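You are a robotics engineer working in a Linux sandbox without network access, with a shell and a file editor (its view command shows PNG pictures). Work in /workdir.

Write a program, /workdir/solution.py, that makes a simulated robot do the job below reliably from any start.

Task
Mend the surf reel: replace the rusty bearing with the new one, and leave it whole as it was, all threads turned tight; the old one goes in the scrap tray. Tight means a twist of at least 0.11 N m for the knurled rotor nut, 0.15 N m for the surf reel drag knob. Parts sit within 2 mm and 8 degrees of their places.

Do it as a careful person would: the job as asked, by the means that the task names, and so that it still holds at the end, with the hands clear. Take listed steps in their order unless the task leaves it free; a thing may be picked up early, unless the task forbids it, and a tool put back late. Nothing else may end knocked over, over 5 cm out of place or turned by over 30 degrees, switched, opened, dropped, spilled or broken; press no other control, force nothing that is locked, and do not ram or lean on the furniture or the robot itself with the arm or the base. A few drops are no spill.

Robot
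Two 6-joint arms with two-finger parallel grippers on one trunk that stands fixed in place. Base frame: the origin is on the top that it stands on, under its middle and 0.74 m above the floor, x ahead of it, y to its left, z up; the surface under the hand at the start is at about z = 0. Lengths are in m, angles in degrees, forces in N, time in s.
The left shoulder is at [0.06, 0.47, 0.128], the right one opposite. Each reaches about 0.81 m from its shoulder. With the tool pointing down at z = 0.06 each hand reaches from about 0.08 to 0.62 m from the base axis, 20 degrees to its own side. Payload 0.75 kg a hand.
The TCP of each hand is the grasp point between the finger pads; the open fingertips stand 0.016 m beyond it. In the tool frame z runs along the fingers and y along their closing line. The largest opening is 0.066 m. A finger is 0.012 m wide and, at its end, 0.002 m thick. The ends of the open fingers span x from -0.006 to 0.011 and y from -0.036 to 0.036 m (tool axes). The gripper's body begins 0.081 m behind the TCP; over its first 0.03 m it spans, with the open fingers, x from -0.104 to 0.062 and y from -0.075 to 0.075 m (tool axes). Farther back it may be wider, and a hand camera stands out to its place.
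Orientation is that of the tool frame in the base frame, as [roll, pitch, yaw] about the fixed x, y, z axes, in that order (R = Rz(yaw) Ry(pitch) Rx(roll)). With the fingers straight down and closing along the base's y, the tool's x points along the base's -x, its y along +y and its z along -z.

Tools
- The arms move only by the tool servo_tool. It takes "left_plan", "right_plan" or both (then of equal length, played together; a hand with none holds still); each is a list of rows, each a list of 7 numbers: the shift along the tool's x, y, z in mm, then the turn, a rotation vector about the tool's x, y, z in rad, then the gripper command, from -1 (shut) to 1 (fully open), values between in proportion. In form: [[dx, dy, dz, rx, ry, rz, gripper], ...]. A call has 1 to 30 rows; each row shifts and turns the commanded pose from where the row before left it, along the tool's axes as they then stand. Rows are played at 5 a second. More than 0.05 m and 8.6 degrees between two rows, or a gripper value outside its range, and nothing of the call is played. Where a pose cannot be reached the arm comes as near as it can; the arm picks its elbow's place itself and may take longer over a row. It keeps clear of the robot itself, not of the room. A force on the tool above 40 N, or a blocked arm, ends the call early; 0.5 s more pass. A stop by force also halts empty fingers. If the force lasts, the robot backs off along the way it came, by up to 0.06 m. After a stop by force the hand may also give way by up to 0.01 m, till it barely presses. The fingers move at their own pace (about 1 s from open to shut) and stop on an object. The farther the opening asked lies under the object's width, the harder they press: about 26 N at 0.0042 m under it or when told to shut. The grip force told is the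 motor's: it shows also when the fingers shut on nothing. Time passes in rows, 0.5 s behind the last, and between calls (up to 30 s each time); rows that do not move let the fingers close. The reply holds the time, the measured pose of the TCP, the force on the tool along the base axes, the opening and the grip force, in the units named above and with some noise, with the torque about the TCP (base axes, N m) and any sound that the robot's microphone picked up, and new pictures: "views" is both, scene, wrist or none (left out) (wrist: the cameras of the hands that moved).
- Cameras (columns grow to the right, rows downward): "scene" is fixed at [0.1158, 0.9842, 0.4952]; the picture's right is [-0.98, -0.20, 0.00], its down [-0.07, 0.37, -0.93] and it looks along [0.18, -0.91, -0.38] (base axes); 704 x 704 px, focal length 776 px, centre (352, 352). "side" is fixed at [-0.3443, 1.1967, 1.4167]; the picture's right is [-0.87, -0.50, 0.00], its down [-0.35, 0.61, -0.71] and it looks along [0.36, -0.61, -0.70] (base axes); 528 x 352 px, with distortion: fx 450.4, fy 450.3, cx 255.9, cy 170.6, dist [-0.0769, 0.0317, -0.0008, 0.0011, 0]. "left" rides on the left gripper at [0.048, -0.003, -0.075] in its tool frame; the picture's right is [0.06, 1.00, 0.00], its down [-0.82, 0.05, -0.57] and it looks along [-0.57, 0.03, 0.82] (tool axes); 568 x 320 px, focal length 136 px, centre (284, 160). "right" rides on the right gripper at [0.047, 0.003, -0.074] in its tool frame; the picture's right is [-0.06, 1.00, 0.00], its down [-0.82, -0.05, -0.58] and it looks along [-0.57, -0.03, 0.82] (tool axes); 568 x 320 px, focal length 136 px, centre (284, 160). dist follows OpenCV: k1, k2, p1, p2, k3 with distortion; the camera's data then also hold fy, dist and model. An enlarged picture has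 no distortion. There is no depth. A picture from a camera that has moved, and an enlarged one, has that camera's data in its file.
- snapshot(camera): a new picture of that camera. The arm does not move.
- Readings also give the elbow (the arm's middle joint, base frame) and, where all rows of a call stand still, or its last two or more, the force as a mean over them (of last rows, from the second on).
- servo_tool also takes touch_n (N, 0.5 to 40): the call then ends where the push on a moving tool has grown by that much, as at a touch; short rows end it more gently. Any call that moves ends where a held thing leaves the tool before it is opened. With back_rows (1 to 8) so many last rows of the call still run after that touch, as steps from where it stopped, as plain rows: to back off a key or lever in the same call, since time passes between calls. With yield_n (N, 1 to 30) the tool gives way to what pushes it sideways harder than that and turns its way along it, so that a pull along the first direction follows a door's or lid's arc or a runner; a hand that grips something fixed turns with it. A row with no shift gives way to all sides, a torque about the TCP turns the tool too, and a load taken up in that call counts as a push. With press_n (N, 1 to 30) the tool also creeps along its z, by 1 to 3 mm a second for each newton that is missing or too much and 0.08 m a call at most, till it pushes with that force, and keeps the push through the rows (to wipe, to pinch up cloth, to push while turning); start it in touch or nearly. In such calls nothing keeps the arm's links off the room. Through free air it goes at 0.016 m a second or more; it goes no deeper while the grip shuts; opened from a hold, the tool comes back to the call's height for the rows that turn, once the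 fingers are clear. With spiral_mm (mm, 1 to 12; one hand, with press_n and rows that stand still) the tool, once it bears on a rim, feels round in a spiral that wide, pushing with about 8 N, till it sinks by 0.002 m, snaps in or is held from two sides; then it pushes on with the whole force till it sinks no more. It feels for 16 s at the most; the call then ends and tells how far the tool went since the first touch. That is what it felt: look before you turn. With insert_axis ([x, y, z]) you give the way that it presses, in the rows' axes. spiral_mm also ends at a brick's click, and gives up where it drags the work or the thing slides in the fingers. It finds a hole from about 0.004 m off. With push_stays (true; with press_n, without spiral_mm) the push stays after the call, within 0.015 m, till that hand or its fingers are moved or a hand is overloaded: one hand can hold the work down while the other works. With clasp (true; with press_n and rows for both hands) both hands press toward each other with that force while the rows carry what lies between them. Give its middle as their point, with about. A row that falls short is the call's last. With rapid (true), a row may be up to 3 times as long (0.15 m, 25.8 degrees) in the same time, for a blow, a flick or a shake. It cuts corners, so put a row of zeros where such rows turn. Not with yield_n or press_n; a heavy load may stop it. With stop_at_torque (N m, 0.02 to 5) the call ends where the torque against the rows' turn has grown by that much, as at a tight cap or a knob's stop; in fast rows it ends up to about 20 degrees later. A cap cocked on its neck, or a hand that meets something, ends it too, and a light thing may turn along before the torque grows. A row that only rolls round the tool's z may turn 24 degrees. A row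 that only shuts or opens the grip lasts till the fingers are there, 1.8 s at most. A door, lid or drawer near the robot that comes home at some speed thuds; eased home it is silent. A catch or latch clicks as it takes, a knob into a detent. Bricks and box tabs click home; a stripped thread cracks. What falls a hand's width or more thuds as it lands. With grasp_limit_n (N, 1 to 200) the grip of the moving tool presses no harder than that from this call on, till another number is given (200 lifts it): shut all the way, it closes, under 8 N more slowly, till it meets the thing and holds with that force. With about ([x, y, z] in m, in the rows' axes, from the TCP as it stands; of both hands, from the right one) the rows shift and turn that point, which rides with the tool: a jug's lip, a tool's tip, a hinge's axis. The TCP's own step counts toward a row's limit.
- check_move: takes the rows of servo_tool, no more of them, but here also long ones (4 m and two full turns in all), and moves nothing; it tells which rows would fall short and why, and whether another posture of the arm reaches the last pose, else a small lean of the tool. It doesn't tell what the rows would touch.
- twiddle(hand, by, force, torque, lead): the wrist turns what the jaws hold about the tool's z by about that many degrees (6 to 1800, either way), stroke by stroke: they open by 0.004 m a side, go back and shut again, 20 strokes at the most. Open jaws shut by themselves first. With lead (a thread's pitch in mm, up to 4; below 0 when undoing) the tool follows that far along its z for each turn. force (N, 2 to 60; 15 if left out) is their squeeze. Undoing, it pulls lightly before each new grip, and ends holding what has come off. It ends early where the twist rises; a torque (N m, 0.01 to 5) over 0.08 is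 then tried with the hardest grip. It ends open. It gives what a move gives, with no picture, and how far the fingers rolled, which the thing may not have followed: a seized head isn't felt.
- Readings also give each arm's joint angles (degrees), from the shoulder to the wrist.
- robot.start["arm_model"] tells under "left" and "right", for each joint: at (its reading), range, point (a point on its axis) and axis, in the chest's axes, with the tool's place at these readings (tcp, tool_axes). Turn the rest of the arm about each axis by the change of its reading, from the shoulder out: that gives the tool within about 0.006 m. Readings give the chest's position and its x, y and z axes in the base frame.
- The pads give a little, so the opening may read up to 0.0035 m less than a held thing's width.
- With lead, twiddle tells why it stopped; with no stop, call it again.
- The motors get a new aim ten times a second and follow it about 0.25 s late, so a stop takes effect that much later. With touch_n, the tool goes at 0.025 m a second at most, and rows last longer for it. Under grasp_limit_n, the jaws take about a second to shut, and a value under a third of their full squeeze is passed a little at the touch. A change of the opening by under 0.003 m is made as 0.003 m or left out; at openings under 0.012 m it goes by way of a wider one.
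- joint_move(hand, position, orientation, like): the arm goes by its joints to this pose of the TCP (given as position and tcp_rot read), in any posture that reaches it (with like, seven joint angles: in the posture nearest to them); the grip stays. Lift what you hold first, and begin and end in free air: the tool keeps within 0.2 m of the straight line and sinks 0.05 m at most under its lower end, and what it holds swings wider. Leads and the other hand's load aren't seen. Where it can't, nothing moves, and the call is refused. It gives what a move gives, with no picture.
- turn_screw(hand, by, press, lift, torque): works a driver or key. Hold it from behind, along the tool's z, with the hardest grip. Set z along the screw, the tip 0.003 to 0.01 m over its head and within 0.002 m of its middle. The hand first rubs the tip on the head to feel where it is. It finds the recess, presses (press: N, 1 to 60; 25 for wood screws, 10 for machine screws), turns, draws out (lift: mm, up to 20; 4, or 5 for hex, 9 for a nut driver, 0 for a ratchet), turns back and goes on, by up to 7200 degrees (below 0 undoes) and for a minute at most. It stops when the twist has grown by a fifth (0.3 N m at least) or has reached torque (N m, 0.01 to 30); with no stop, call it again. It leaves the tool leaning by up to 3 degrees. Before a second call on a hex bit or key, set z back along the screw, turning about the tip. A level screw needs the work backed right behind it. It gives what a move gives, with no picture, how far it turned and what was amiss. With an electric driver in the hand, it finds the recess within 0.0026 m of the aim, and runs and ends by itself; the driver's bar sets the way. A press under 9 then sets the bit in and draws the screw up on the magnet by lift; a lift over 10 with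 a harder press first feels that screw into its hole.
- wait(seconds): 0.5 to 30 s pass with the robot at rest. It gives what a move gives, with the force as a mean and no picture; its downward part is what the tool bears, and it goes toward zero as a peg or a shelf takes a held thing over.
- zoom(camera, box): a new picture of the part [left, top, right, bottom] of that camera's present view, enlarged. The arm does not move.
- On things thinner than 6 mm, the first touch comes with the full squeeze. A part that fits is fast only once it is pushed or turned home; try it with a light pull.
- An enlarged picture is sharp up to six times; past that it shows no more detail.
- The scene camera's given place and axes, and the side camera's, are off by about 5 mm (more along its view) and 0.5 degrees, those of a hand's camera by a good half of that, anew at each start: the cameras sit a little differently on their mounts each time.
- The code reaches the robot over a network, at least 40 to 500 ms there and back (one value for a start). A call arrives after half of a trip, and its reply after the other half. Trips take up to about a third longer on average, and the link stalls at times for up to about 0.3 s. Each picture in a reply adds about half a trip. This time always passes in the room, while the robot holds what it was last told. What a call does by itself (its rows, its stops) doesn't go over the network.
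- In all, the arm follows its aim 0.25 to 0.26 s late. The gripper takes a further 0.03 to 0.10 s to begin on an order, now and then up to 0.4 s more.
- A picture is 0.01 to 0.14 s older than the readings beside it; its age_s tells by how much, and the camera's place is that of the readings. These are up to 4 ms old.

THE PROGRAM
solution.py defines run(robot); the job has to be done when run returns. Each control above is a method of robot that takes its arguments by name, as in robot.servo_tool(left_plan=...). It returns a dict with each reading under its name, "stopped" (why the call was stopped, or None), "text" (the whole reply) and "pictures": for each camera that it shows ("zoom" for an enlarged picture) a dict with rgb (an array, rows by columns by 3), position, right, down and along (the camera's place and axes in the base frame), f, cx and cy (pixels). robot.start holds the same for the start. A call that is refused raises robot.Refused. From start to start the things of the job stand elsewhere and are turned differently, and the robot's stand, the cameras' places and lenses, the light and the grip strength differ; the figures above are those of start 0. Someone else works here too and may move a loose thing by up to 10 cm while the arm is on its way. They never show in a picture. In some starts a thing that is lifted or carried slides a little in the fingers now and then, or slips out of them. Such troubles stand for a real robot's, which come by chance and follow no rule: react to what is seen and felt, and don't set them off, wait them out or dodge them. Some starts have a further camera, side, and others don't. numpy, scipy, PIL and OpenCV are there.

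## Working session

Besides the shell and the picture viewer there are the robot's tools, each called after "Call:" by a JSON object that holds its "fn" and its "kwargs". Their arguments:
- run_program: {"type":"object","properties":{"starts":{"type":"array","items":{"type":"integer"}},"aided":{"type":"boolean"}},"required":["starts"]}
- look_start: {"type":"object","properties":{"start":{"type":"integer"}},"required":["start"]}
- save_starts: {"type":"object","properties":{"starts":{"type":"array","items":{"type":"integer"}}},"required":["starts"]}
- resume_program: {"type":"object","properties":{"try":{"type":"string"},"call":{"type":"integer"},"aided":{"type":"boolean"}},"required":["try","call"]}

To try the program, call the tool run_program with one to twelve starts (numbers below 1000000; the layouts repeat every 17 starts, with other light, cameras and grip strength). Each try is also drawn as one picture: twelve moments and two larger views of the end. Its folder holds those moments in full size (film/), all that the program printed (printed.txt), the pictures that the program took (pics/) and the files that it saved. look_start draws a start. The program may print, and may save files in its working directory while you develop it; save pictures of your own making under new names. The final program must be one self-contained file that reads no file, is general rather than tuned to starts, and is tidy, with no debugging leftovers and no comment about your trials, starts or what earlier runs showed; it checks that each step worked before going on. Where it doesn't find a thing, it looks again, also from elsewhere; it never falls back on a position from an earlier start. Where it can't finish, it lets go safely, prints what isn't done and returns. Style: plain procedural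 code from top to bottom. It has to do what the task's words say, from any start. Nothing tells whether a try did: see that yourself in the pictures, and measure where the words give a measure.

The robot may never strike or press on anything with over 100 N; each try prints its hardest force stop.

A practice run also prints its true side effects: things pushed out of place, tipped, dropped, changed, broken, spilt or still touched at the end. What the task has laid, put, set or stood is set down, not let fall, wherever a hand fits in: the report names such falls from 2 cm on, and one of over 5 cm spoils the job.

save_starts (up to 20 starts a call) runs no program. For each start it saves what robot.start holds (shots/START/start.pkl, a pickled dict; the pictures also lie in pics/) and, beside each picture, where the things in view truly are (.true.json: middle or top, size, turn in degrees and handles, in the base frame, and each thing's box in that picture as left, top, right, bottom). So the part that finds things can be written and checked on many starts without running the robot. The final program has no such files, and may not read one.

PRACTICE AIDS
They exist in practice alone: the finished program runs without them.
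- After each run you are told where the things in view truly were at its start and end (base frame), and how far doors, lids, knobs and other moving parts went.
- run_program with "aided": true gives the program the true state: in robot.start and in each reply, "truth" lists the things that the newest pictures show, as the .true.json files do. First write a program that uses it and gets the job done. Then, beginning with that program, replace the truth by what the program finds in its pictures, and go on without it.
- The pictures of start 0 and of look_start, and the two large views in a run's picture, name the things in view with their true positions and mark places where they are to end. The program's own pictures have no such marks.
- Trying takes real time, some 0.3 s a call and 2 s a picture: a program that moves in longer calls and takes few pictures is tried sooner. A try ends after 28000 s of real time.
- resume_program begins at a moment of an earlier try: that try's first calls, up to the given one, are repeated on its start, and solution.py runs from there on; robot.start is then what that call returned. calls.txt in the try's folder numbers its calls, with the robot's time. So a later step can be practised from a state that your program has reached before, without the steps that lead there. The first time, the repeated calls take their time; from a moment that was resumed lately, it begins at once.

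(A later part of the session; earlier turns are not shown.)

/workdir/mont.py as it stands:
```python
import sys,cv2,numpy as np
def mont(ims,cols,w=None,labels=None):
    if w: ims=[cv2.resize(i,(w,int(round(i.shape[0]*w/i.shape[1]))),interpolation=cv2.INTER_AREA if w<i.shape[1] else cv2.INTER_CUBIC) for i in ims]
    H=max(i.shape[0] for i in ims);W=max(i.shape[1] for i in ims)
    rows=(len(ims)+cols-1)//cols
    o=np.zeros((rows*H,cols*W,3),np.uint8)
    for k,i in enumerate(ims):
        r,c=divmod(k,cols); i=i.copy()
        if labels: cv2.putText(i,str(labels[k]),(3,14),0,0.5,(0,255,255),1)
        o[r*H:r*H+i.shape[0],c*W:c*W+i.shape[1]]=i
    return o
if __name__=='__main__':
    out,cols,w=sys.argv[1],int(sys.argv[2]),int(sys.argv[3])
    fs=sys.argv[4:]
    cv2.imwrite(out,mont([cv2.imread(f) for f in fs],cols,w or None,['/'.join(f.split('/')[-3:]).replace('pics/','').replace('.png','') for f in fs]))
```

View /workdir/v/a.png

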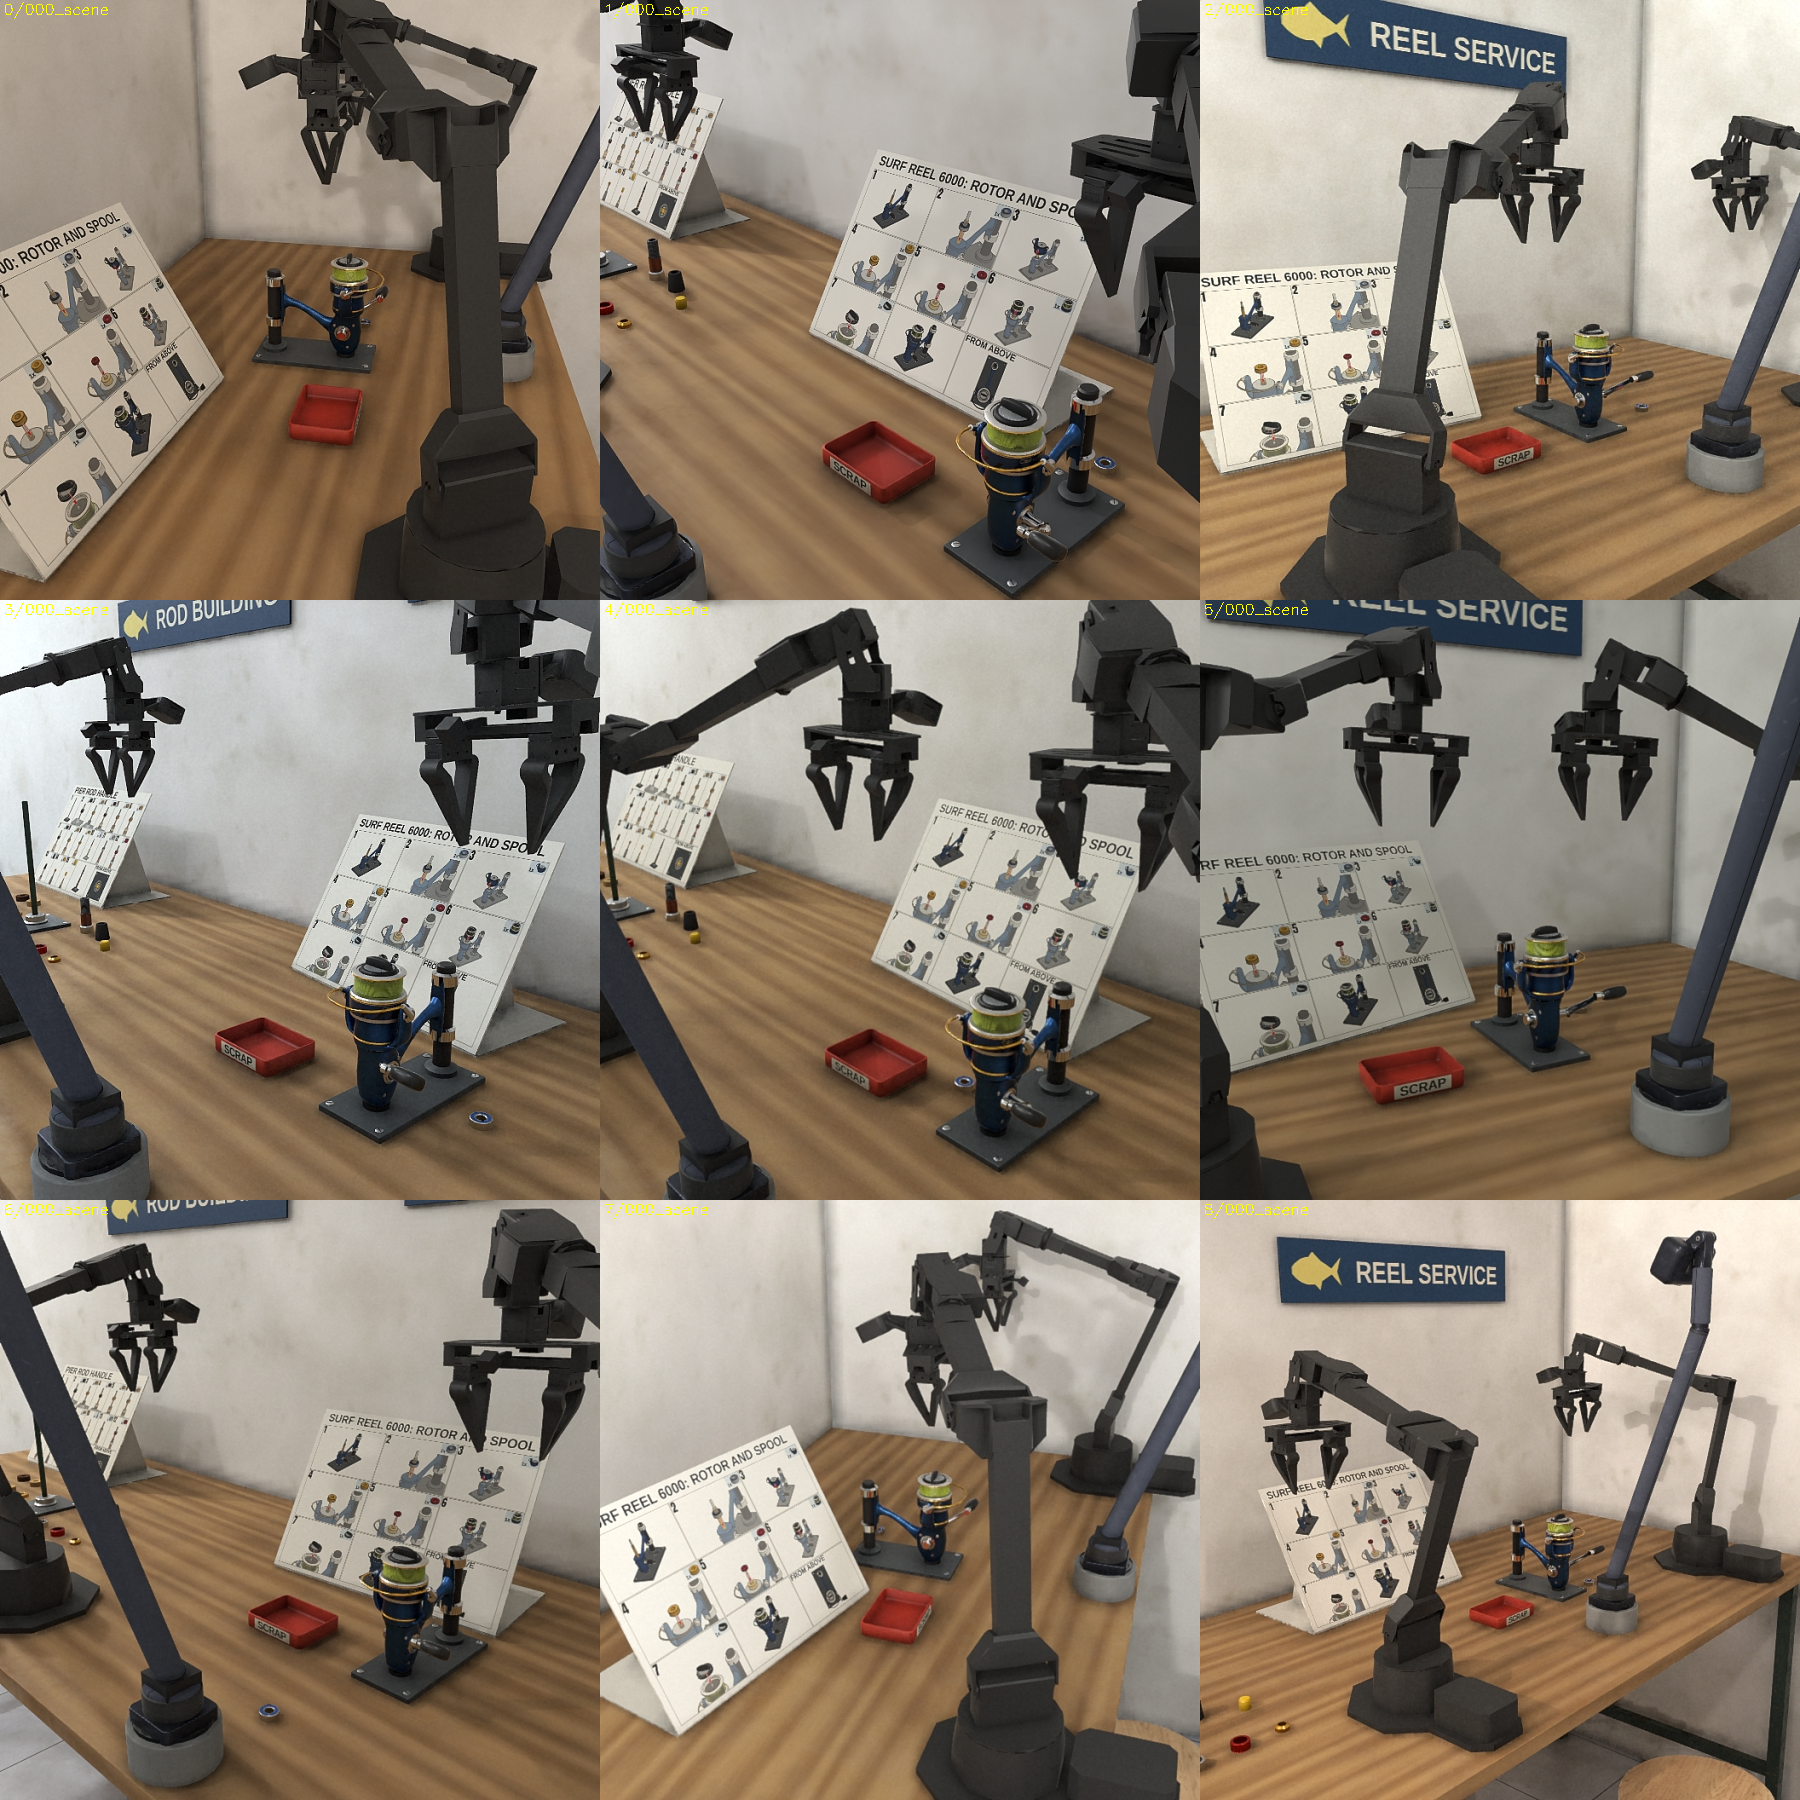

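View /workdir/v/b.png

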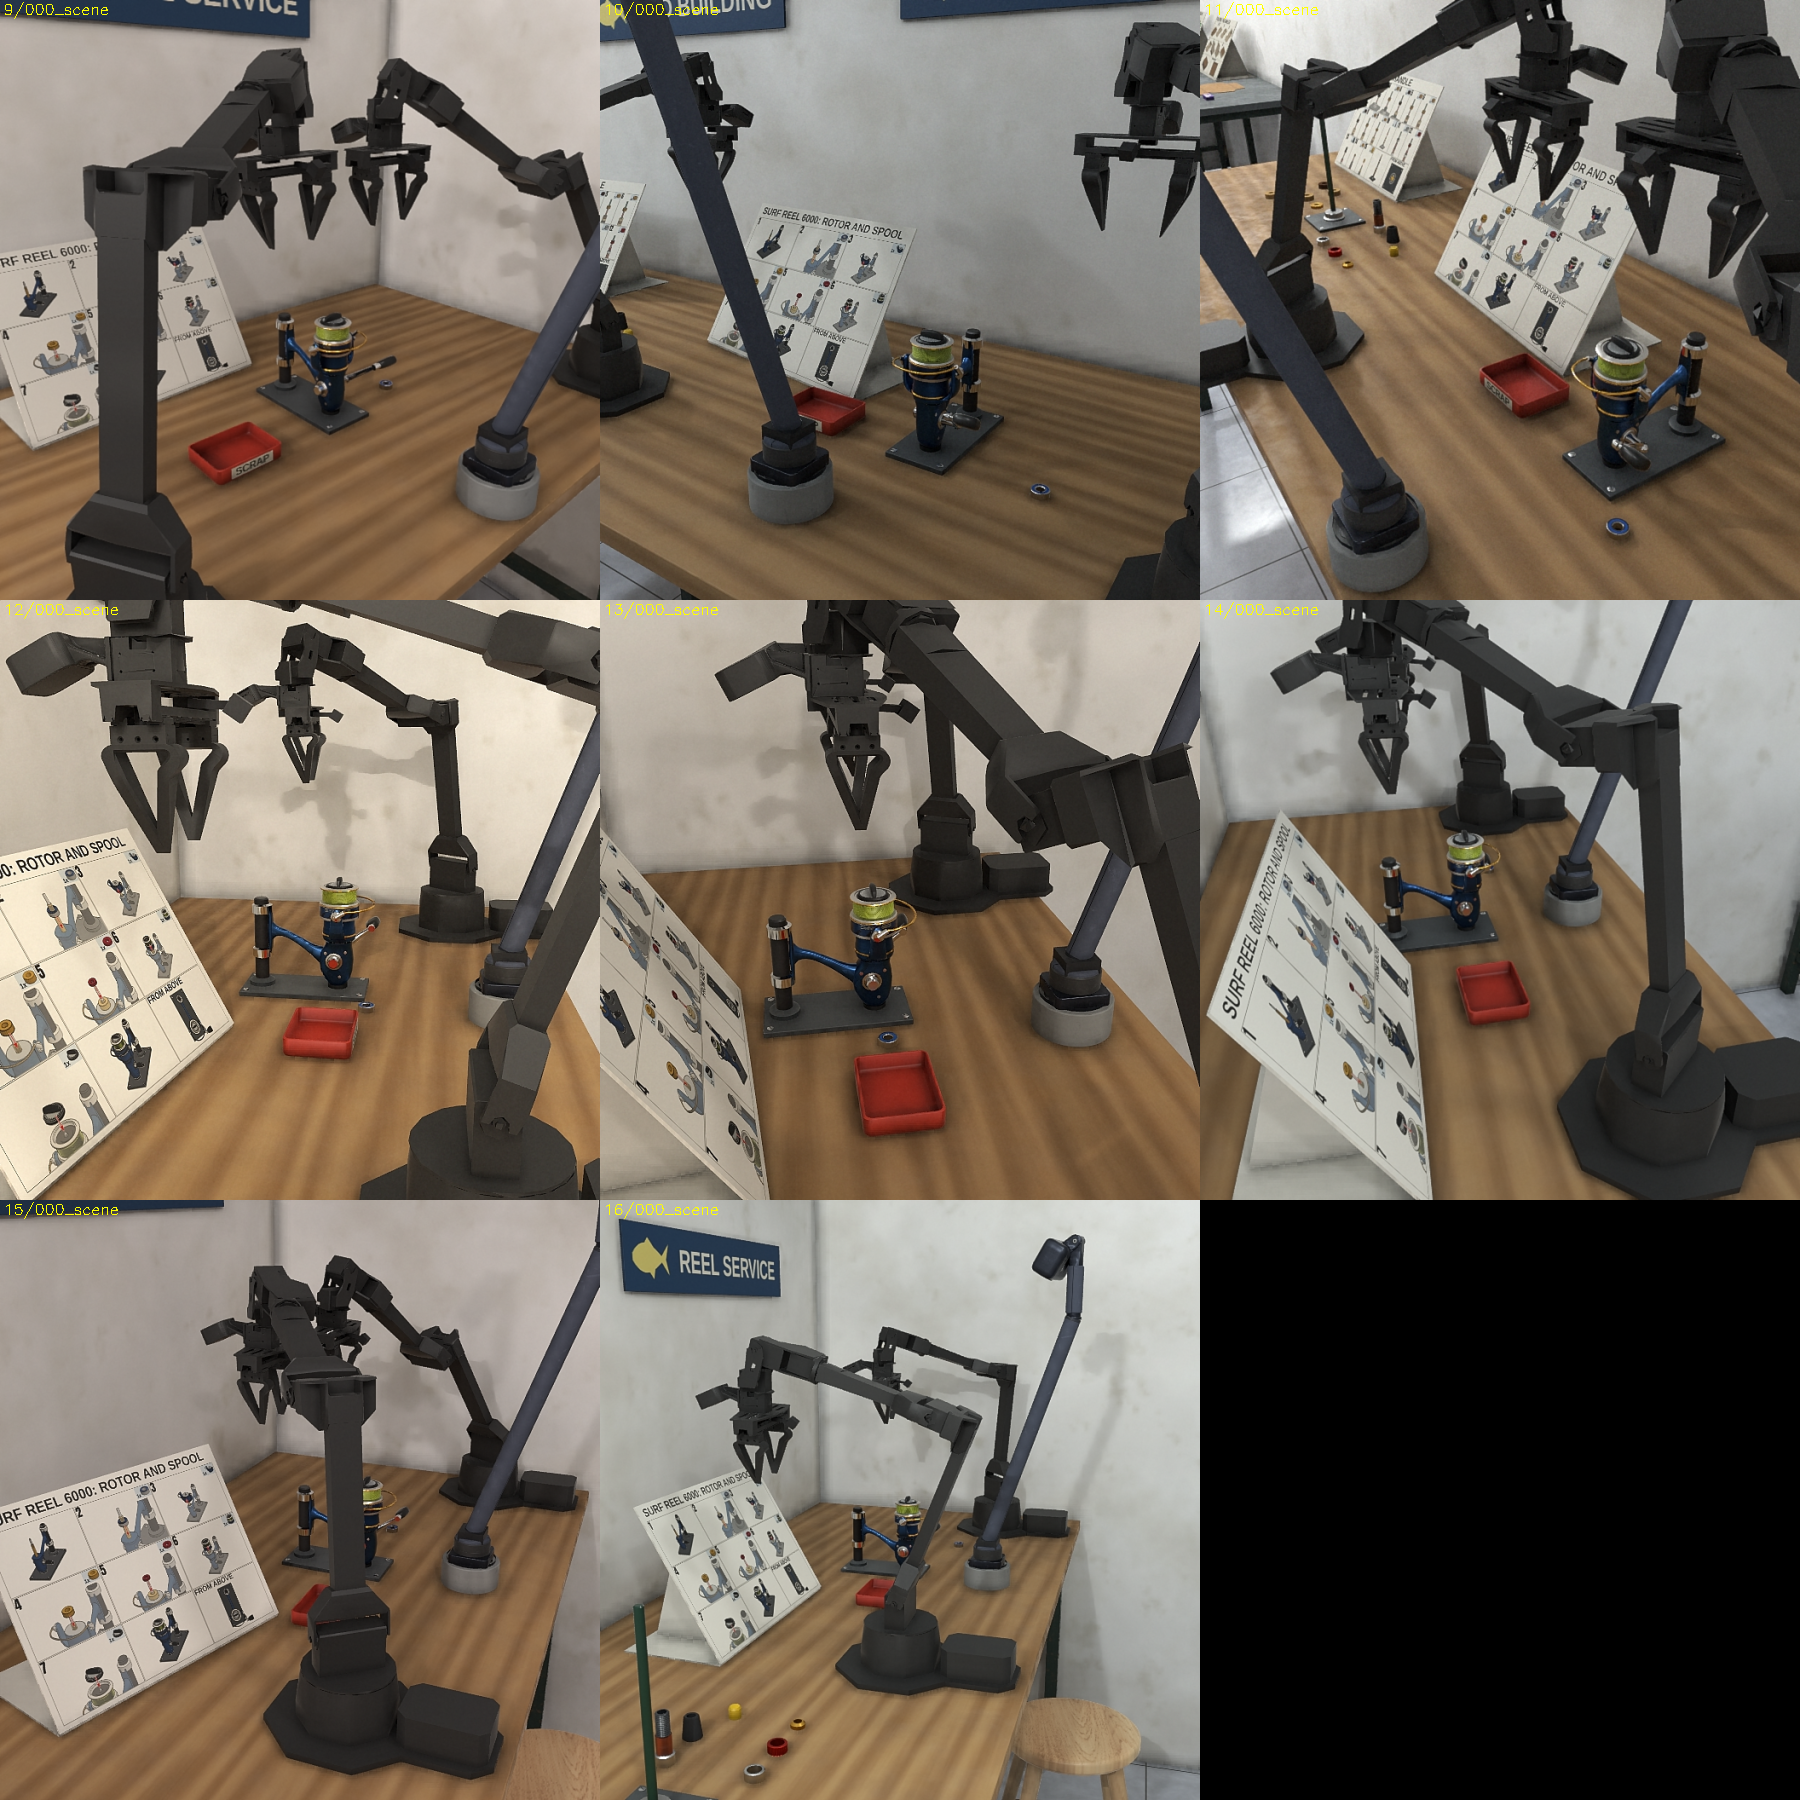

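```bash
cd /workdir; cat > solution.py <<'E'
import numpy as np
def run(robot):
    print([m for m in dir(robot) if not m.startswith('_')])
    for box in ([290,180,560,450],[320,180,440,300],[390,200,510,320],[450,220,570,340],[270,260,390,380],[340,280,460,400],[410,300,530,420],[240,320,360,440],[310,350,430,470],[380,380,500,500],[400,440,640,680],[420,450,540,570],[440,540,560,660]):
        r=robot.zoom(camera='scene',box=box)
        print(r['text'], {k:(v if k!='rgb' else v.shape) for k,v in r['pictures']['zoom'].items()})
    r=robot.zoom(camera='right',box=[284,0,454,96])
    print(r['text'], {k:(v if k!='rgb' else v.shape) for k,v in r['pictures']['zoom'].items()})
    r=robot.zoom(camera='right',box=[284,0,380,96])
    print(r['text'], {k:(v if k!='rgb' else v.shape) for k,v in r['pictures']['zoom'].items()})
E
```

```text
(no output)
```

Call:
{"fn": "run_program", "kwargs": {"starts": [1], "aided": true}}

```text
start 1: the program ran to its end; ended at 7 s after 15 calls; force stops 0; side effects: none; picture: runs/002_start1/film.png
truly, at the start (base frame, m): new bearing middle [0.482, -0.169, 0.005], turned 61.0 degrees; reel rotor middle [0.275, -0.18, 0.114], turned -90.0 degrees; surf reel spool middle [0.29, -0.18, 0.141], turned -90.0 degrees; surf reel drag knob middle [0.29, -0.18, 0.169], turned -90.0 degrees; scrap top [0.29, 0.01, 0.004], turned -90.0 degrees; yellow ferrule cap middle [0.345, 0.56, 0.009], turned 90.0 degrees; winding check middle [0.245, 0.56, 0.005], turned -90.0 degrees; tapered fore grip middle [0.375, 0.63, 0.017], turned -90.0 degrees; red lock nut middle [0.245, 0.63, 0.007], turned 90.0 degrees; reel seat middle [0.375, 0.7, 0.037], turned -90.0 degrees; scrap tray middle [0.29, 0.01, 0.012], turned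 -90.0 degrees
truly, at the end (base frame, m): new bearing middle [0.482, -0.169, 0.005], turned 61.0 degrees; reel rotor middle [0.275, -0.18, 0.114], turned -90.0 degrees; surf reel spool middle [0.29, -0.18, 0.141], turned -90.0 degrees; surf reel drag knob middle [0.29, -0.18, 0.169], turned -90.0 degrees; scrap top [0.29, 0.01, 0.004], turned -90.0 degrees; yellow ferrule cap middle [0.345, 0.56, 0.009], turned 90.0 degrees; winding check middle [0.245, 0.56, 0.005], turned -90.0 degrees; tapered fore grip middle [0.375, 0.63, 0.017], turned -90.0 degrees; red lock nut middle [0.245, 0.63, 0.007], turned 90.0 degrees; reel seat middle [0.375, 0.7, 0.037], turned -90.0 degrees; scrap tray middle [0.29, 0.01, 0.012], turned -90.0 degrees
'cy': 305.1, 'age_s': 0.051, 'rgb': (704, 704, 3)}
5.87 times; it has an f, cx and cy of its own {'position': array([-0.216 , -0.5571,  0.5648]), 'right': array([ 0.7279, -0.6857,  0.    ]), 'down': array([-0.2856, -0.3031, -0.9092]), 'along': array([ 0.6234,  0.6618, -0.4165]), 'f': 5483.0, 'cx': 657.1, 'cy': 187.7, 'age_s': 0.02, 'rgb': (704, 704, 3)}
5.87 times; it has an f, cx and cy of its own {'position': array([-0.216 , -0.5571,  0.5648]), 'right': array([ 0.7279, -0.6857,  0.    ]), 'down': array([-0.2856, -0.3031, -0.9092]), 'along': array([ 0.6234,  0.6618, -0.4165]), 'f': 5483.0, 'cx': 246.4, 'cy': 11.7, 'age_s': 0.023, 'rgb': (704, 704, 3)}
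5.87 times; it has an f, cx and cy of its own {'position': array([-0.216 , -0.5571,  0.5648]), 'right': array([ 0.7279, -0.6857,  0.    ]), 'down': array([-0.2856, -0.3031, -0.9092]), 'along': array([ 0.6234,  0.6618, -0.4165]), 'f': 5483.0, 'cx': -164.3, 'cy': -164.3, 'age_s': 0.025, 'rgb': (704, 704, 3)}
2.93 times; it has an f, cx and cy of its own {'position': array([-0.216 , -0.5571,  0.5648]), 'right': array([ 0.7279, -0.6857,  0.    ]), 'down': array([-0.2856, -0.3031, -0.9092]), 'along': array([ 0.6234,  0.6618, -0.4165]), 'f': 2741.5, 'cx': -140.8, 'cy': -258.1, 'age_s': 0.02, 'rgb': (704, 704, 3)}
5.87 times; it has an f, cx and cy of its own {'position': array([-0.216 , -0.5571,  0.5648]), 'right': array([ 0.7279, -0.6857,  0.    ]), 'down': array([-0.2856, -0.3031, -0.9092]), 'along': array([ 0.6234,  0.6618, -0.4165]), 'f': 5483.0, 'cx': -398.9, 'cy': -574.9, 'age_s': 0.033, 'rgb': (704, 704, 3)}
5.87 times; it has an f, cx and cy of its own {'position': array([-0.216 , -0.5571,  0.5648]), 'right': array([ 0.7279, -0.6857,  0.    ]), 'down': array([-0.2856, -0.3031, -0.9092]), 'along': array([ 0.6234,  0.6618, -0.4165]), 'f': 5483.0, 'cx': -516.3, 'cy': -1102.9, 'age_s': 0.038, 'rgb': (704, 704, 3)}
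3.33 times; it has an f, cx and cy of its own {'position': array([ 0.2444, -0.2968,  0.4032]), 'right': array([ 0.0596,  0.9982, -0.0063]), 'down': array([ 0.8226, -0.0455,  0.5669]), 'along': array([ 0.5656, -0.0389, -0.8238]), 'f': 454.7, 'cx': 0.7, 'cy': 533.3, 'age_s': 0.028, 'rgb': (320, 568, 3)}
3.33 times; it has an f, cx and cy of its own {'position': array([ 0.2444, -0.2968,  0.4032]), 'right': array([ 0.0596,  0.9982, -0.0063]), 'down': array([ 0.8226, -0.0455,  0.5669]), 'along': array([ 0.5656, -0.0389, -0.8238]), 'f': 454.7, 'cx': 124.0, 'cy': 533.3, 'age_s': 0.04, 'rgb': (320, 568, 3)}
```

```bash
cd /workdir; ls runs/002_start1 runs/002_start1/pics | head -60; head -c 600 runs/002_start1/printed.txt; cat runs/002_start1/calls.txt | head; P=runs/002_start1/pics; python3 mont.py v/a.png 3 600 $P/00{2,3,4,5,6,7,8,9}_zoom.png $P/010_zoom.png;  python3 mont.py v/b.png 3 600 $P/01{1,2,3,4,5}_zoom.png
```

```text
runs/002_start1:
calls.txt
film
film.png
pics
printed.txt
solution.py

runs/002_start1/pics:
000_left.json
000_left.png
000_right.json
000_right.png
000_scene.json
000_scene.png
000_side.json
000_side.png
001_zoom.json
001_zoom.png
002_zoom.json
002_zoom.png
003_zoom.json
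003_zoom.png
004_zoom.json
004_zoom.png
005_zoom.json
005_zoom.png
006_zoom.json
006_zoom.png
007_zoom.json
007_zoom.png
008_zoom.json
008_zoom.png
009_zoom.json
009_zoom.png
010_zoom.json
010_zoom.png
011_zoom.json
011_zoom.png
013_zoom.json
013_zoom.png
014_zoom.json
014_zoom.png
015_zoom.json
015_zoom.png
016_zoom.json
016_zoom.png
['Refused', 'start']
2.61 times; it has an f, cx and cy of its own {'position': array([-0.216 , -0.5571,  0.5648]), 'right': array([ 0.7279, -0.6857,  0.    ]), 'down': array([-0.2856, -0.3031, -0.9092]), 'along': array([ 0.6234,  0.6618, -0.4165]), 'f': 2436.9, 'cx': 161.7, 'cy': 448.5, 'age_s': 0.037, 'rgb': (704, 704, 3)}
5.87 times; it has an f, cx and cy of its own {'position': array([-0.216 , -0.5571,  0.5648]), 'right': array([ 0.7279, -0.6857,  0.    ]), 'down': array([-0.2856, -0.3031, -0.9092]), 'along': array([ 0.6234,  0.6618, -0.4165]), 'f': 5483.0, 'cx': 187.7, 'cy': 1009.1, 'age1 0.4 s zoom
2 0.8 s zoom
3 1.3 s zoom
4 1.7 s zoom
5 2.2 s zoom
6 2.6 s zoom
7 3.1 s zoom
8 3.6 s zoom
9 4.0 s zoom
10 4.5 s zoom[ WARN:0@0.036] global loadsave.cpp:275 findDecoder imread_('runs/002_start1/pics/012_zoom.png'): can't open/read file: check file path/integrity
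Traceback (most recent call last):
  File "/workdir/mont.py", line 15, in <module>
    cv2.imwrite(out,mont([cv2.imread(f) for f in fs],cols,w or None,['/'.join(f.split('/')[-3:]).replace('pics/','').replace('.png','') for f in fs]))
                    ~~~~^^^^^^^^^^^^^^^^^^^^^^^^^^^^^^^^^^^^^^^^^^^^^^^^^^^^^^^^^^^^^^^^^^^^^^^^^^^^^^^^^^^^^^^^^^^^^^^^^^^^^^^^^^^^^^^^^^^^^^^^^^^^^
  File "/workdir/mont.py", line 3, in mont
    if w: ims=[cv2.resize(i,(w,int(round(i.shape[0]*w/i.shape[1]))),interpolation=cv2.INTER_AREA if w<i.shape[1] else cv2.INTER_CUBIC) for i in ims]
                                         ^^^^^^^
AttributeError: 'NoneType' object has no attribute 'shape'
```

View /workdir/v/a.png

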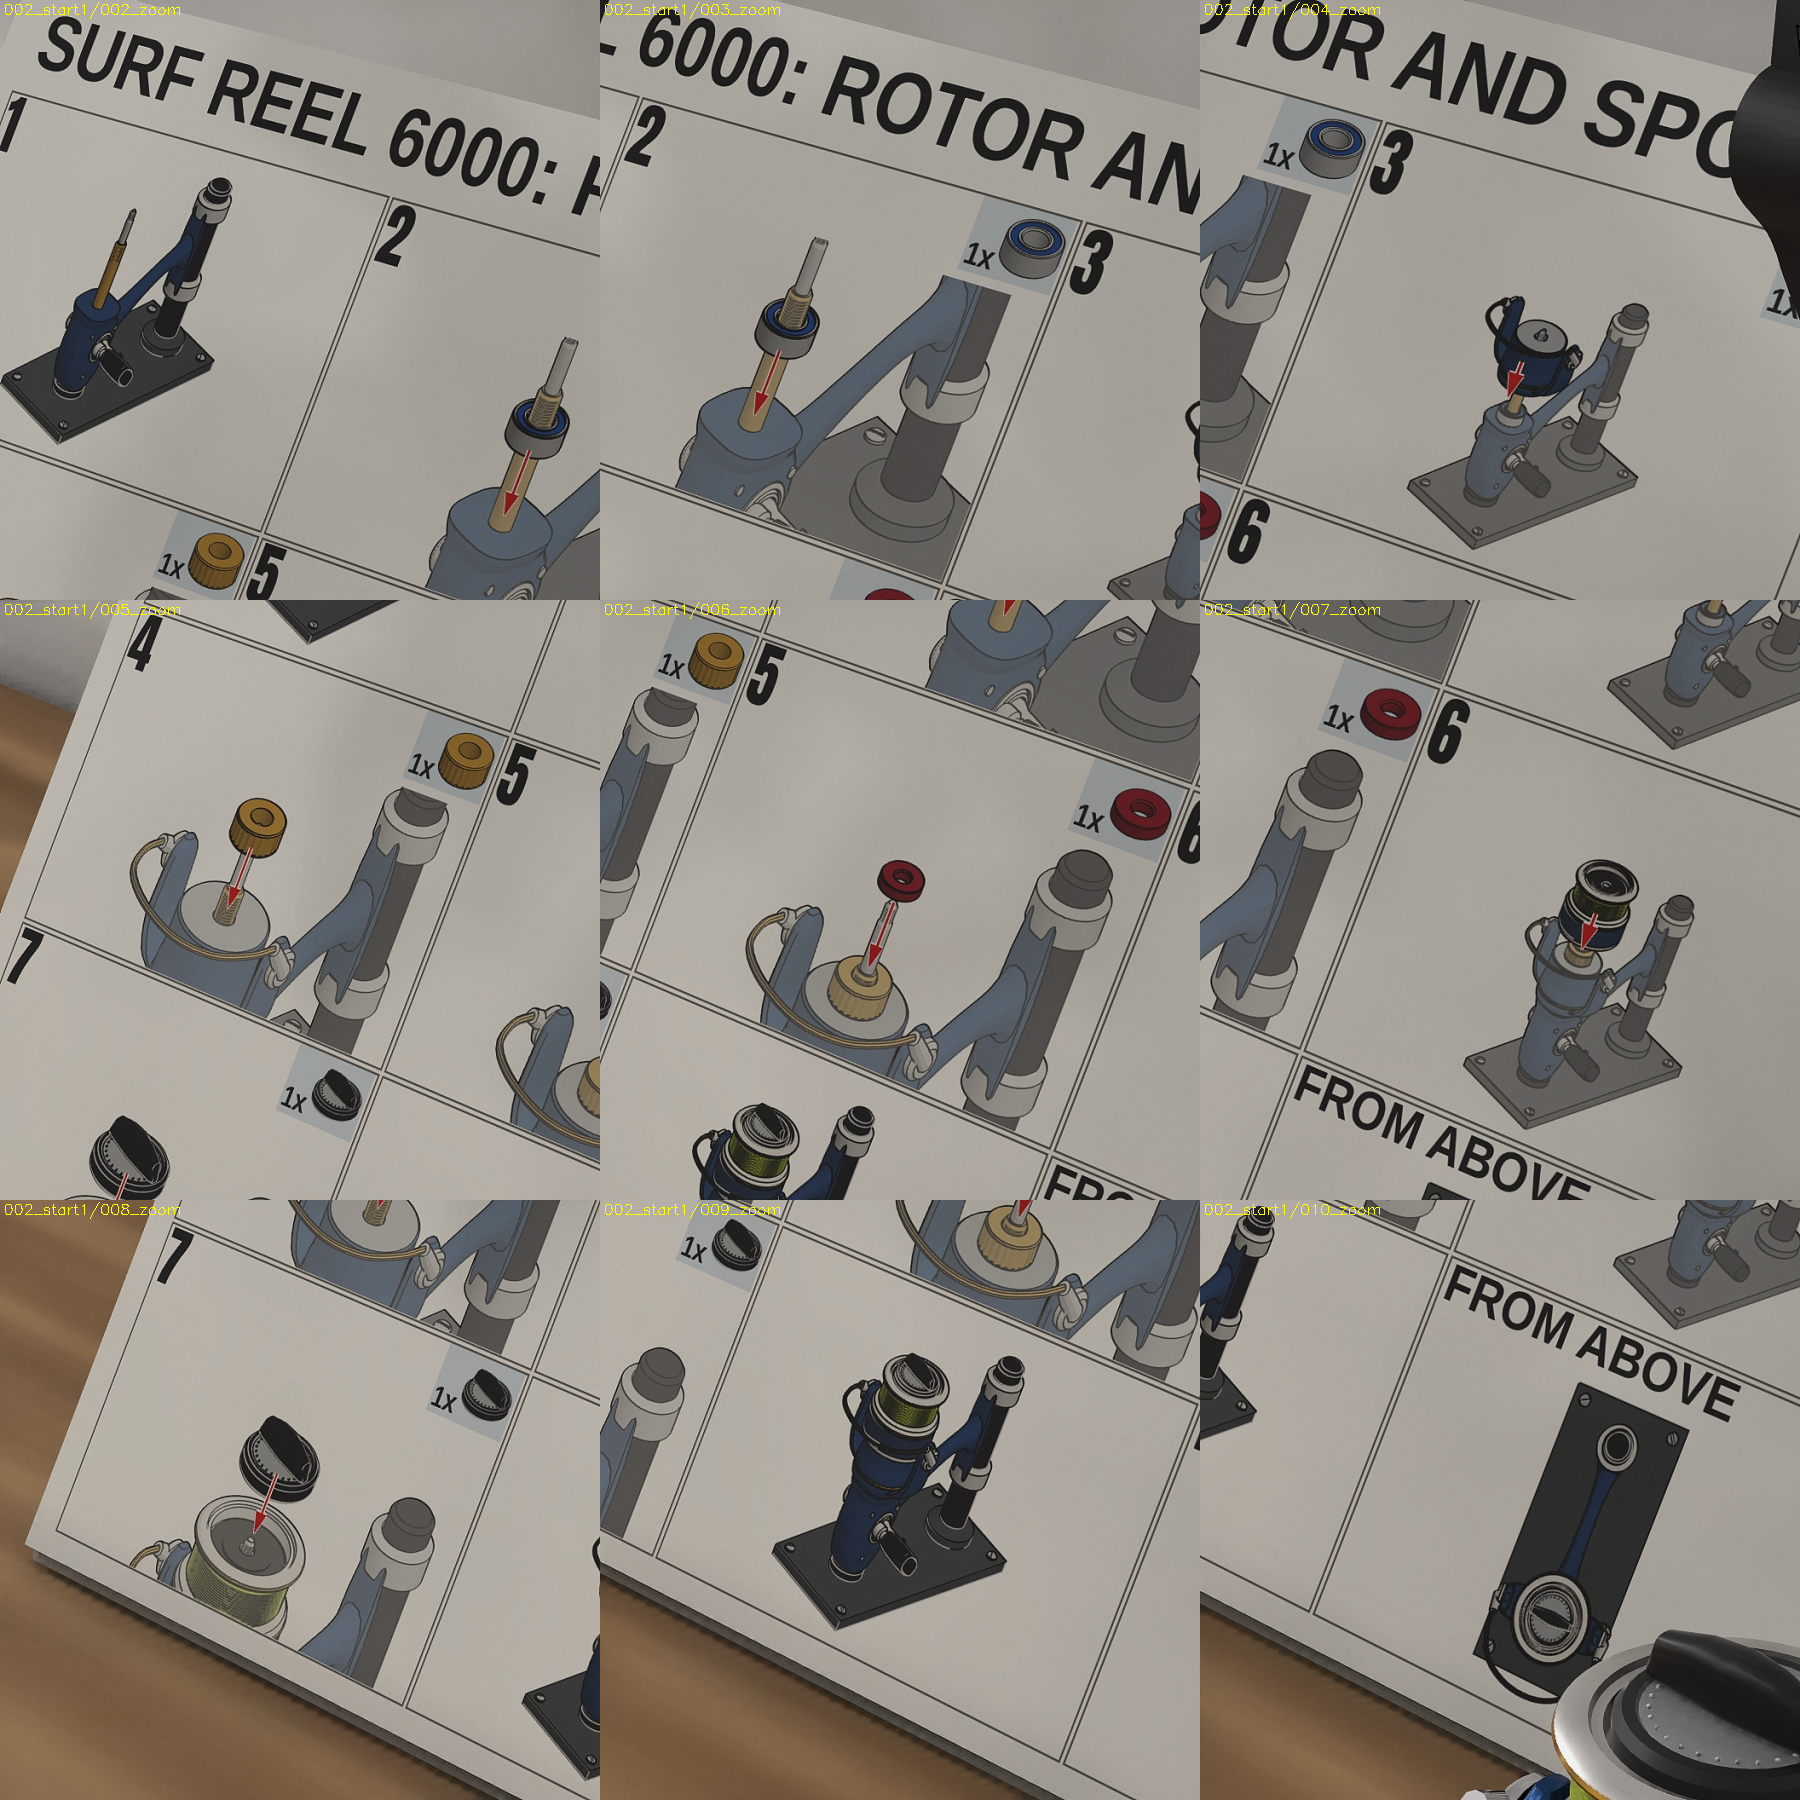

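```bash
cd /workdir; P=runs/002_start1/pics; python3 mont.py v/b.png 3 600 $P/01{1,3,4,5,6}_zoom.png $P/000_right.png
```

```text
(no output)
```

View /workdir/v/b.png

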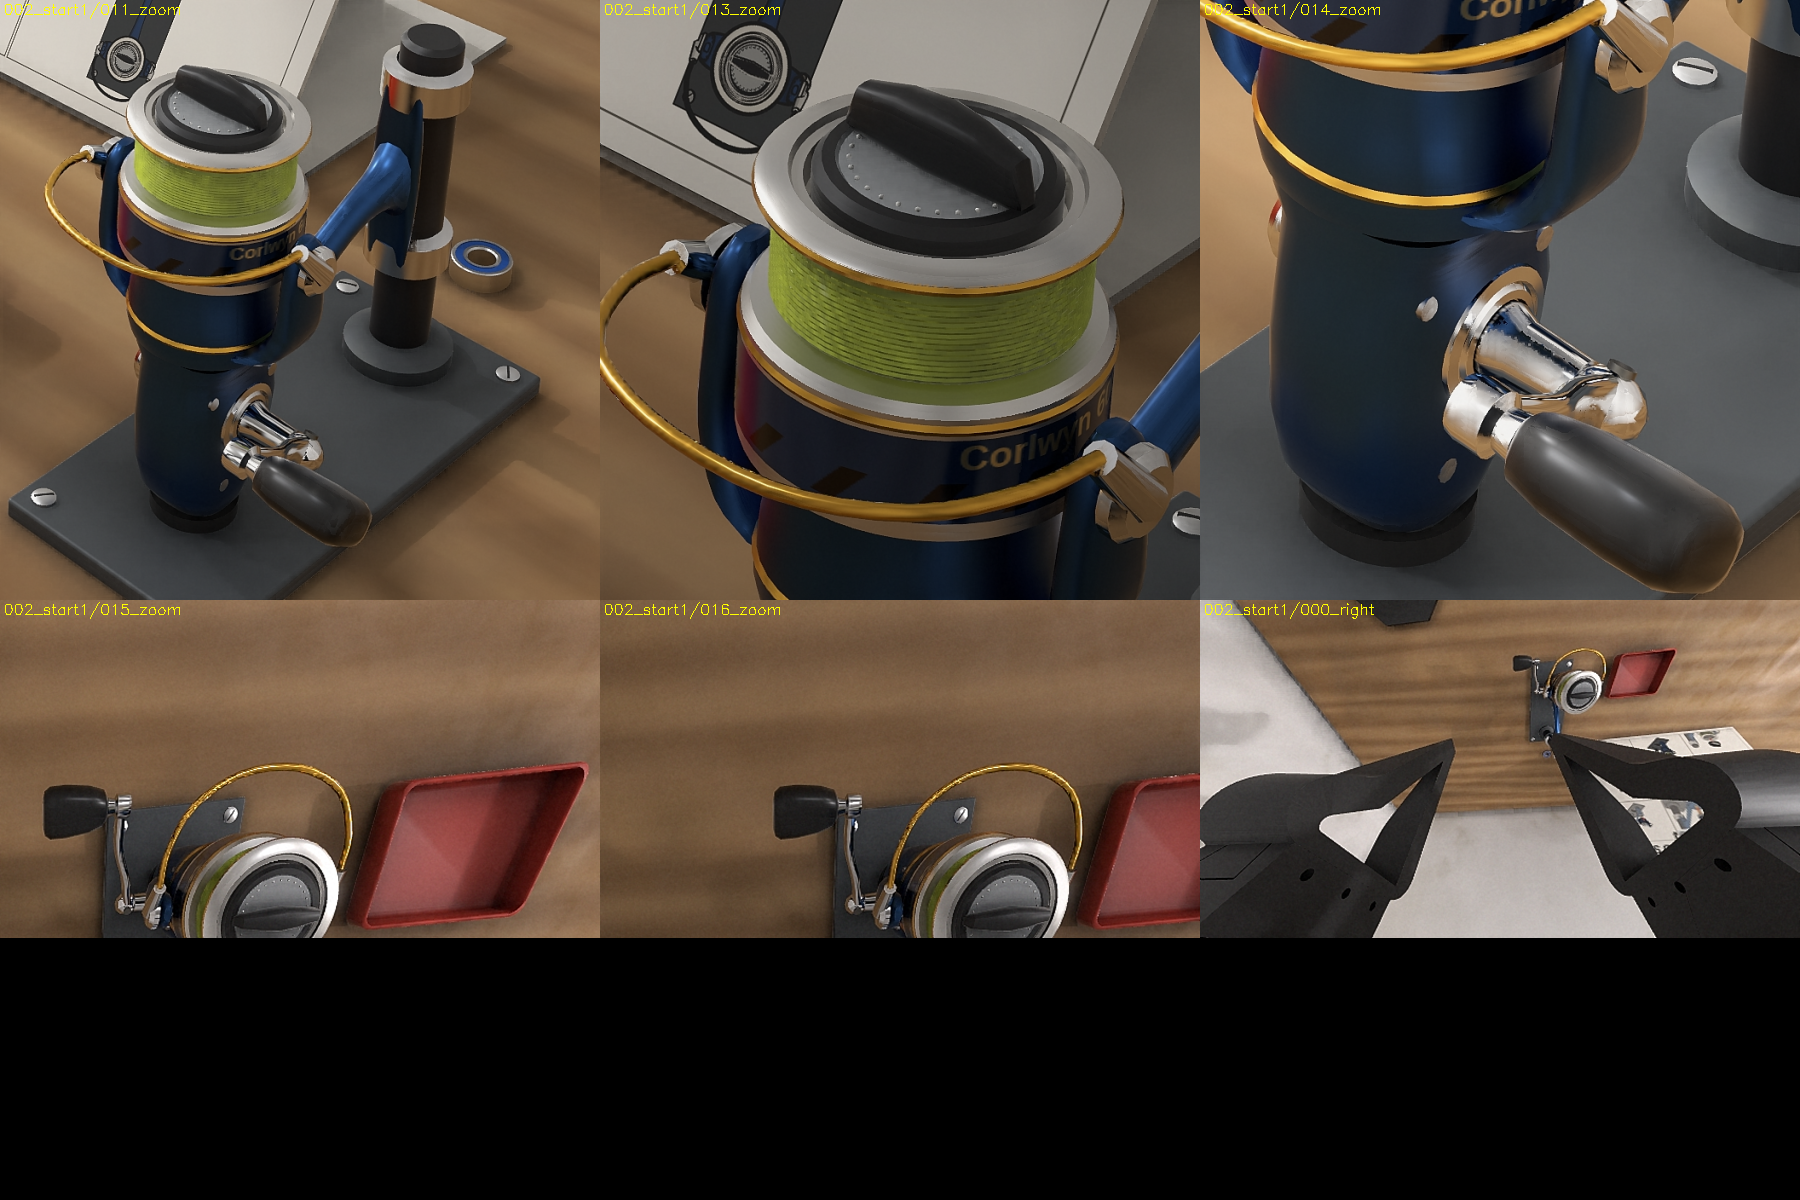

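```bash
cd /workdir; cat > lib0.py <<'E'
import numpy as np, pickle, time
from scipy.spatial.transform import Rotation as Rot
np.set_printoptions(precision=4, suppress=True, linewidth=160)
def pose(r,h): return np.array(r[h+'_position'],float), Rot.from_euler('xyz',r[h+'_tcp_rot'],degrees=True).as_matrix()
def down(yaw): return Rot.from_euler('xyz',[180,0,180+yaw],degrees=True).as_matrix()
def rows(p0,R0,p1,R1,g,step=0.02,ang=7):
    rv=Rot.from_matrix(R0.T@R1).as_rotvec()
    n=int(max(1,np.ceil(np.linalg.norm(p1-p0)/step),np.ceil(np.degrees(np.linalg.norm(rv))/ang)))
    out=[];R=R0
    for i in range(n):
        out.append([*(R.T@(p1-p0)/n*1000),*(rv/n),g]); R=R@Rot.from_rotvec(rv/n).as_matrix()
    return [[float(x) for x in r] for r in out]
def show(tag,r,h):
    print(tag,r['clock'],r[h+'_position'],r[h+'_tcp_rot'],'F',r[h+'_wrist_force'],'T',r[h+'_ft_torque'],'w',r[h+'_grip_width'],r[h+'_finger_force'],r['stopped'])
E
cat lib0.py > solution.py; cat >> solution.py <<'E'
def run(robot):
    import os; print(os.getcwd(), os.listdir('.'), os.path.exists('/workdir/lib0.py'))
    h='right'; r=robot.start; show('start',r,h)
    def sv(pl,**k): 
        return robot.servo_tool(right_plan=pl,**k)
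    z=[0,0,0,0,0,0,1]
    for i in range(3):
        r=sv([z]); show('zero',r,h)
    print(r['text']); print(r.keys())
    for i in range(6):
        r=sv([[1,0,0,0,0,0,1]]); show('x+1',r,h)
    for i in range(6):
        r=sv([[-1,0,0,0,0,0,1]]); show('x-1',r,h)
    for i in range(6):
        r=sv([[0,1,0,0,0,0,1]]); show('y+1',r,h)
    for i in range(6):
        r=sv([[0,-1,0,0,0,0,1]]); show('y-1',r,h)
    for i in range(6):
        r=sv([[0,0,1,0,0,0,1]]); show('z+1',r,h)
    for i in range(6):
        r=sv([[0,0,-1,0,0,0,1]]); show('z-1',r,h)
    for d in ([20,0,0],[-20,0,0],[0,20,0],[0,-20,0],[0,0,20],[0,0,-20]):
        r=sv([[*d,0,0,0,1]]); show(str(d),r,h)
        r=robot.wait(seconds=1); show('  wait',r,h)
    print(r['text'])
    r=robot.check_move(right_plan=[[0,500,200,0,0,0,1]]); print(r)
    t=time.time();r=robot.snapshot(camera='right');print(time.time()-t); print(r['text'],r.keys())
    t=time.time();r=robot.zoom(camera='right',box=[237,133,331,186]);print(time.time()-t); print(r['text'],r.keys())
E
```

```text
(no output)
```

Call:
{"fn": "run_program", "kwargs": {"starts": [1]}}

```text
start 1: the program ran to its end; ended at 59 s after 54 calls; force stops 0; side effects: none; picture: runs/003_start1/film.png
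truly, at the start (base frame, m): new bearing middle [0.482, -0.169, 0.005], turned 61.0 degrees; reel rotor middle [0.275, -0.18, 0.114], turned -90.0 degrees; surf reel spool middle [0.29, -0.18, 0.141], turned -90.0 degrees; surf reel drag knob middle [0.29, -0.18, 0.169], turned -90.0 degrees; scrap top [0.29, 0.01, 0.004], turned -90.0 degrees; yellow ferrule cap middle [0.345, 0.56, 0.009], turned 90.0 degrees; winding check middle [0.245, 0.56, 0.005], turned -90.0 degrees; tapered fore grip middle [0.375, 0.63, 0.017], turned -90.0 degrees; red lock nut middle [0.245, 0.63, 0.007], turned 90.0 degrees; reel seat middle [0.375, 0.7, 0.037], turned -90.0 degrees; scrap tray middle [0.29, 0.01, 0.012], turned -90.0 degrees
truly, at the end (base frame, m): new bearing middle [0.482, -0.169, 0.005], turned 61.0 degrees; reel rotor middle [0.275, -0.18, 0.114], turned -90.0 degrees; surf reel spool middle [0.29, -0.18, 0.141], turned -90.0 degrees; surf reel drag knob middle [0.29, -0.18, 0.169], turned -90.0 degrees; scrap top [0.29, 0.01, 0.004], turned -90.0 degrees; yellow ferrule cap middle [0.345, 0.56, 0.009], turned 90.0 degrees; winding check middle [0.245, 0.56, 0.005], turned -90.0 degrees; tapered fore grip middle [0.375, 0.63, 0.017], turned -90.0 degrees; red lock nut middle [0.245, 0.63, 0.007], turned 90.0 degrees; reel seat middle [0.375, 0.7, 0.037], turned -90.0 degrees; scrap tray middle [0.29, 0.01, 0.012], turned -90.0 degrees
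, -2.1] T [0.0, -0.04, -0.03] w 0.066 0.1 None
  wait 45.9 [0.2893, -0.3013, 0.3282] [-179.8, -0.5, -179.9] F [-1.8, -0.8, -1.3] T [-0.01, 0.02, -0.03] w 0.066 0.1 None
[0, 20, 0] 46.9 [0.2903, -0.2828, 0.3277] [-179.7, -0.5, -179.8] F [-1.8, -1.3, -1.9] T [0.01, -0.02, 0.01] w 0.066 0.1 None
  wait 48.8 [0.2906, -0.2823, 0.3279] [-179.7, -0.5, -179.9] F [-0.6, -1.4, -2.0] T [0.02, -0.05, -0.01] w 0.066 0.1 None
[0, -20, 0] 49.8 [0.2931, -0.2981, 0.3278] [-179.7, -0.5, -180.0] F [2.4, 1.1, 2.1] T [0.01, -0.03, -0.01] w 0.066 0.1 None
  wait 51.6 [0.2928, -0.2983, 0.3275] [-179.7, -0.6, 180.0] F [1.1, 1.4, 0.8] T [0.02, -0.03, 0.01] w 0.066 0.1 None
[0, 0, 20] 52.6 [0.2918, -0.2992, 0.3083] [-179.5, -0.9, -179.9] F [2.9, 2.1, 2.8] T [-0.07, 0.05, 0.01] w 0.066 0.0 None
  wait 54.5 [0.2919, -0.2991, 0.3074] [-179.5, -0.8, -179.9] F [2.8, 1.8, 1.1] T [-0.03, 0.04, -0.04] w 0.066 0.0 None
[0, 0, -20] 55.5 [0.2891, -0.3011, 0.3272] [-179.8, -0.4, -179.9] F [-1.6, -1.3, -1.9] T [0.05, -0.07, 0.01] w 0.066 0.0 None
  wait 57.3 [0.2894, -0.3012, 0.3278] [-179.8, -0.4, -179.9] F [-1.6, -0.5, -2.2] T [0.02, -0.08, 0.0] w 0.066 0.1 None
clock: 57.3
left_position: [0.301, 0.4699, 0.3246]
left_tcp_rot: [179.8, -0.7, -179.9]
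left_wrist_force: [0.5, 1.3, 0.4]
left_mean force: [0.09, 0.04, 0.17]
left_ft_torque: [0.0, 0.01, -0.02]
left_grip_width: 0.066
left_finger_force: 0.0
left_joint angles: [0.1, -19.1, 0.0, 90.9, -0.2, 108.9, 0.2]
left_elbow: [0.018, 0.47, 0.431]
right_position: [0.2894, -0.3012, 0.3278]
right_tcp_rot: [-179.8, -0.4, -179.9]
right_wrist_force: [-1.6, -0.5, -2.2]
right_mean force: [-1.48, -0.93, -1.94]
right_ft_torque: [0.02, -0.08, 0.0]
right_grip_width: 0.066
right_finger_force: 0.1
right_joint angles: [36.3, -10.9, 0.0, 82.7, 0.1, 108.7, 36.2]
right_elbow: [0.061, -0.4689, 0.4341]
chest position: [0.0, 0.0, 0.1279]
chest axes: [[1.0, 0.0, 0.0], [0.0, 1.0, 0.0], [0.0, 0.0, 1.0]]
{'stopped': None, 'text': 'right hand would fall short: row 1 (row 1: the arm is stretched; short by 0.194 m and 0.0 degrees; no clear posture reaches the last pose from here)', 'right hand would fall short': 'row 1 (row 1: the arm is stretched; short by 0.194 m and 0.0 degrees; no clear posture reaches the last pose from here)', 'pictures': {}}
0.6245741844177246
taken dict_keys(['stopped', 'text', 'taken', 'pictures'])
0.4585437774658203
6.04 times; it has an f, cx and cy of its own dict_keys(['stopped', 'text', '6.04 times; it has an f, cx and cy of its own', 'pictures'])
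```

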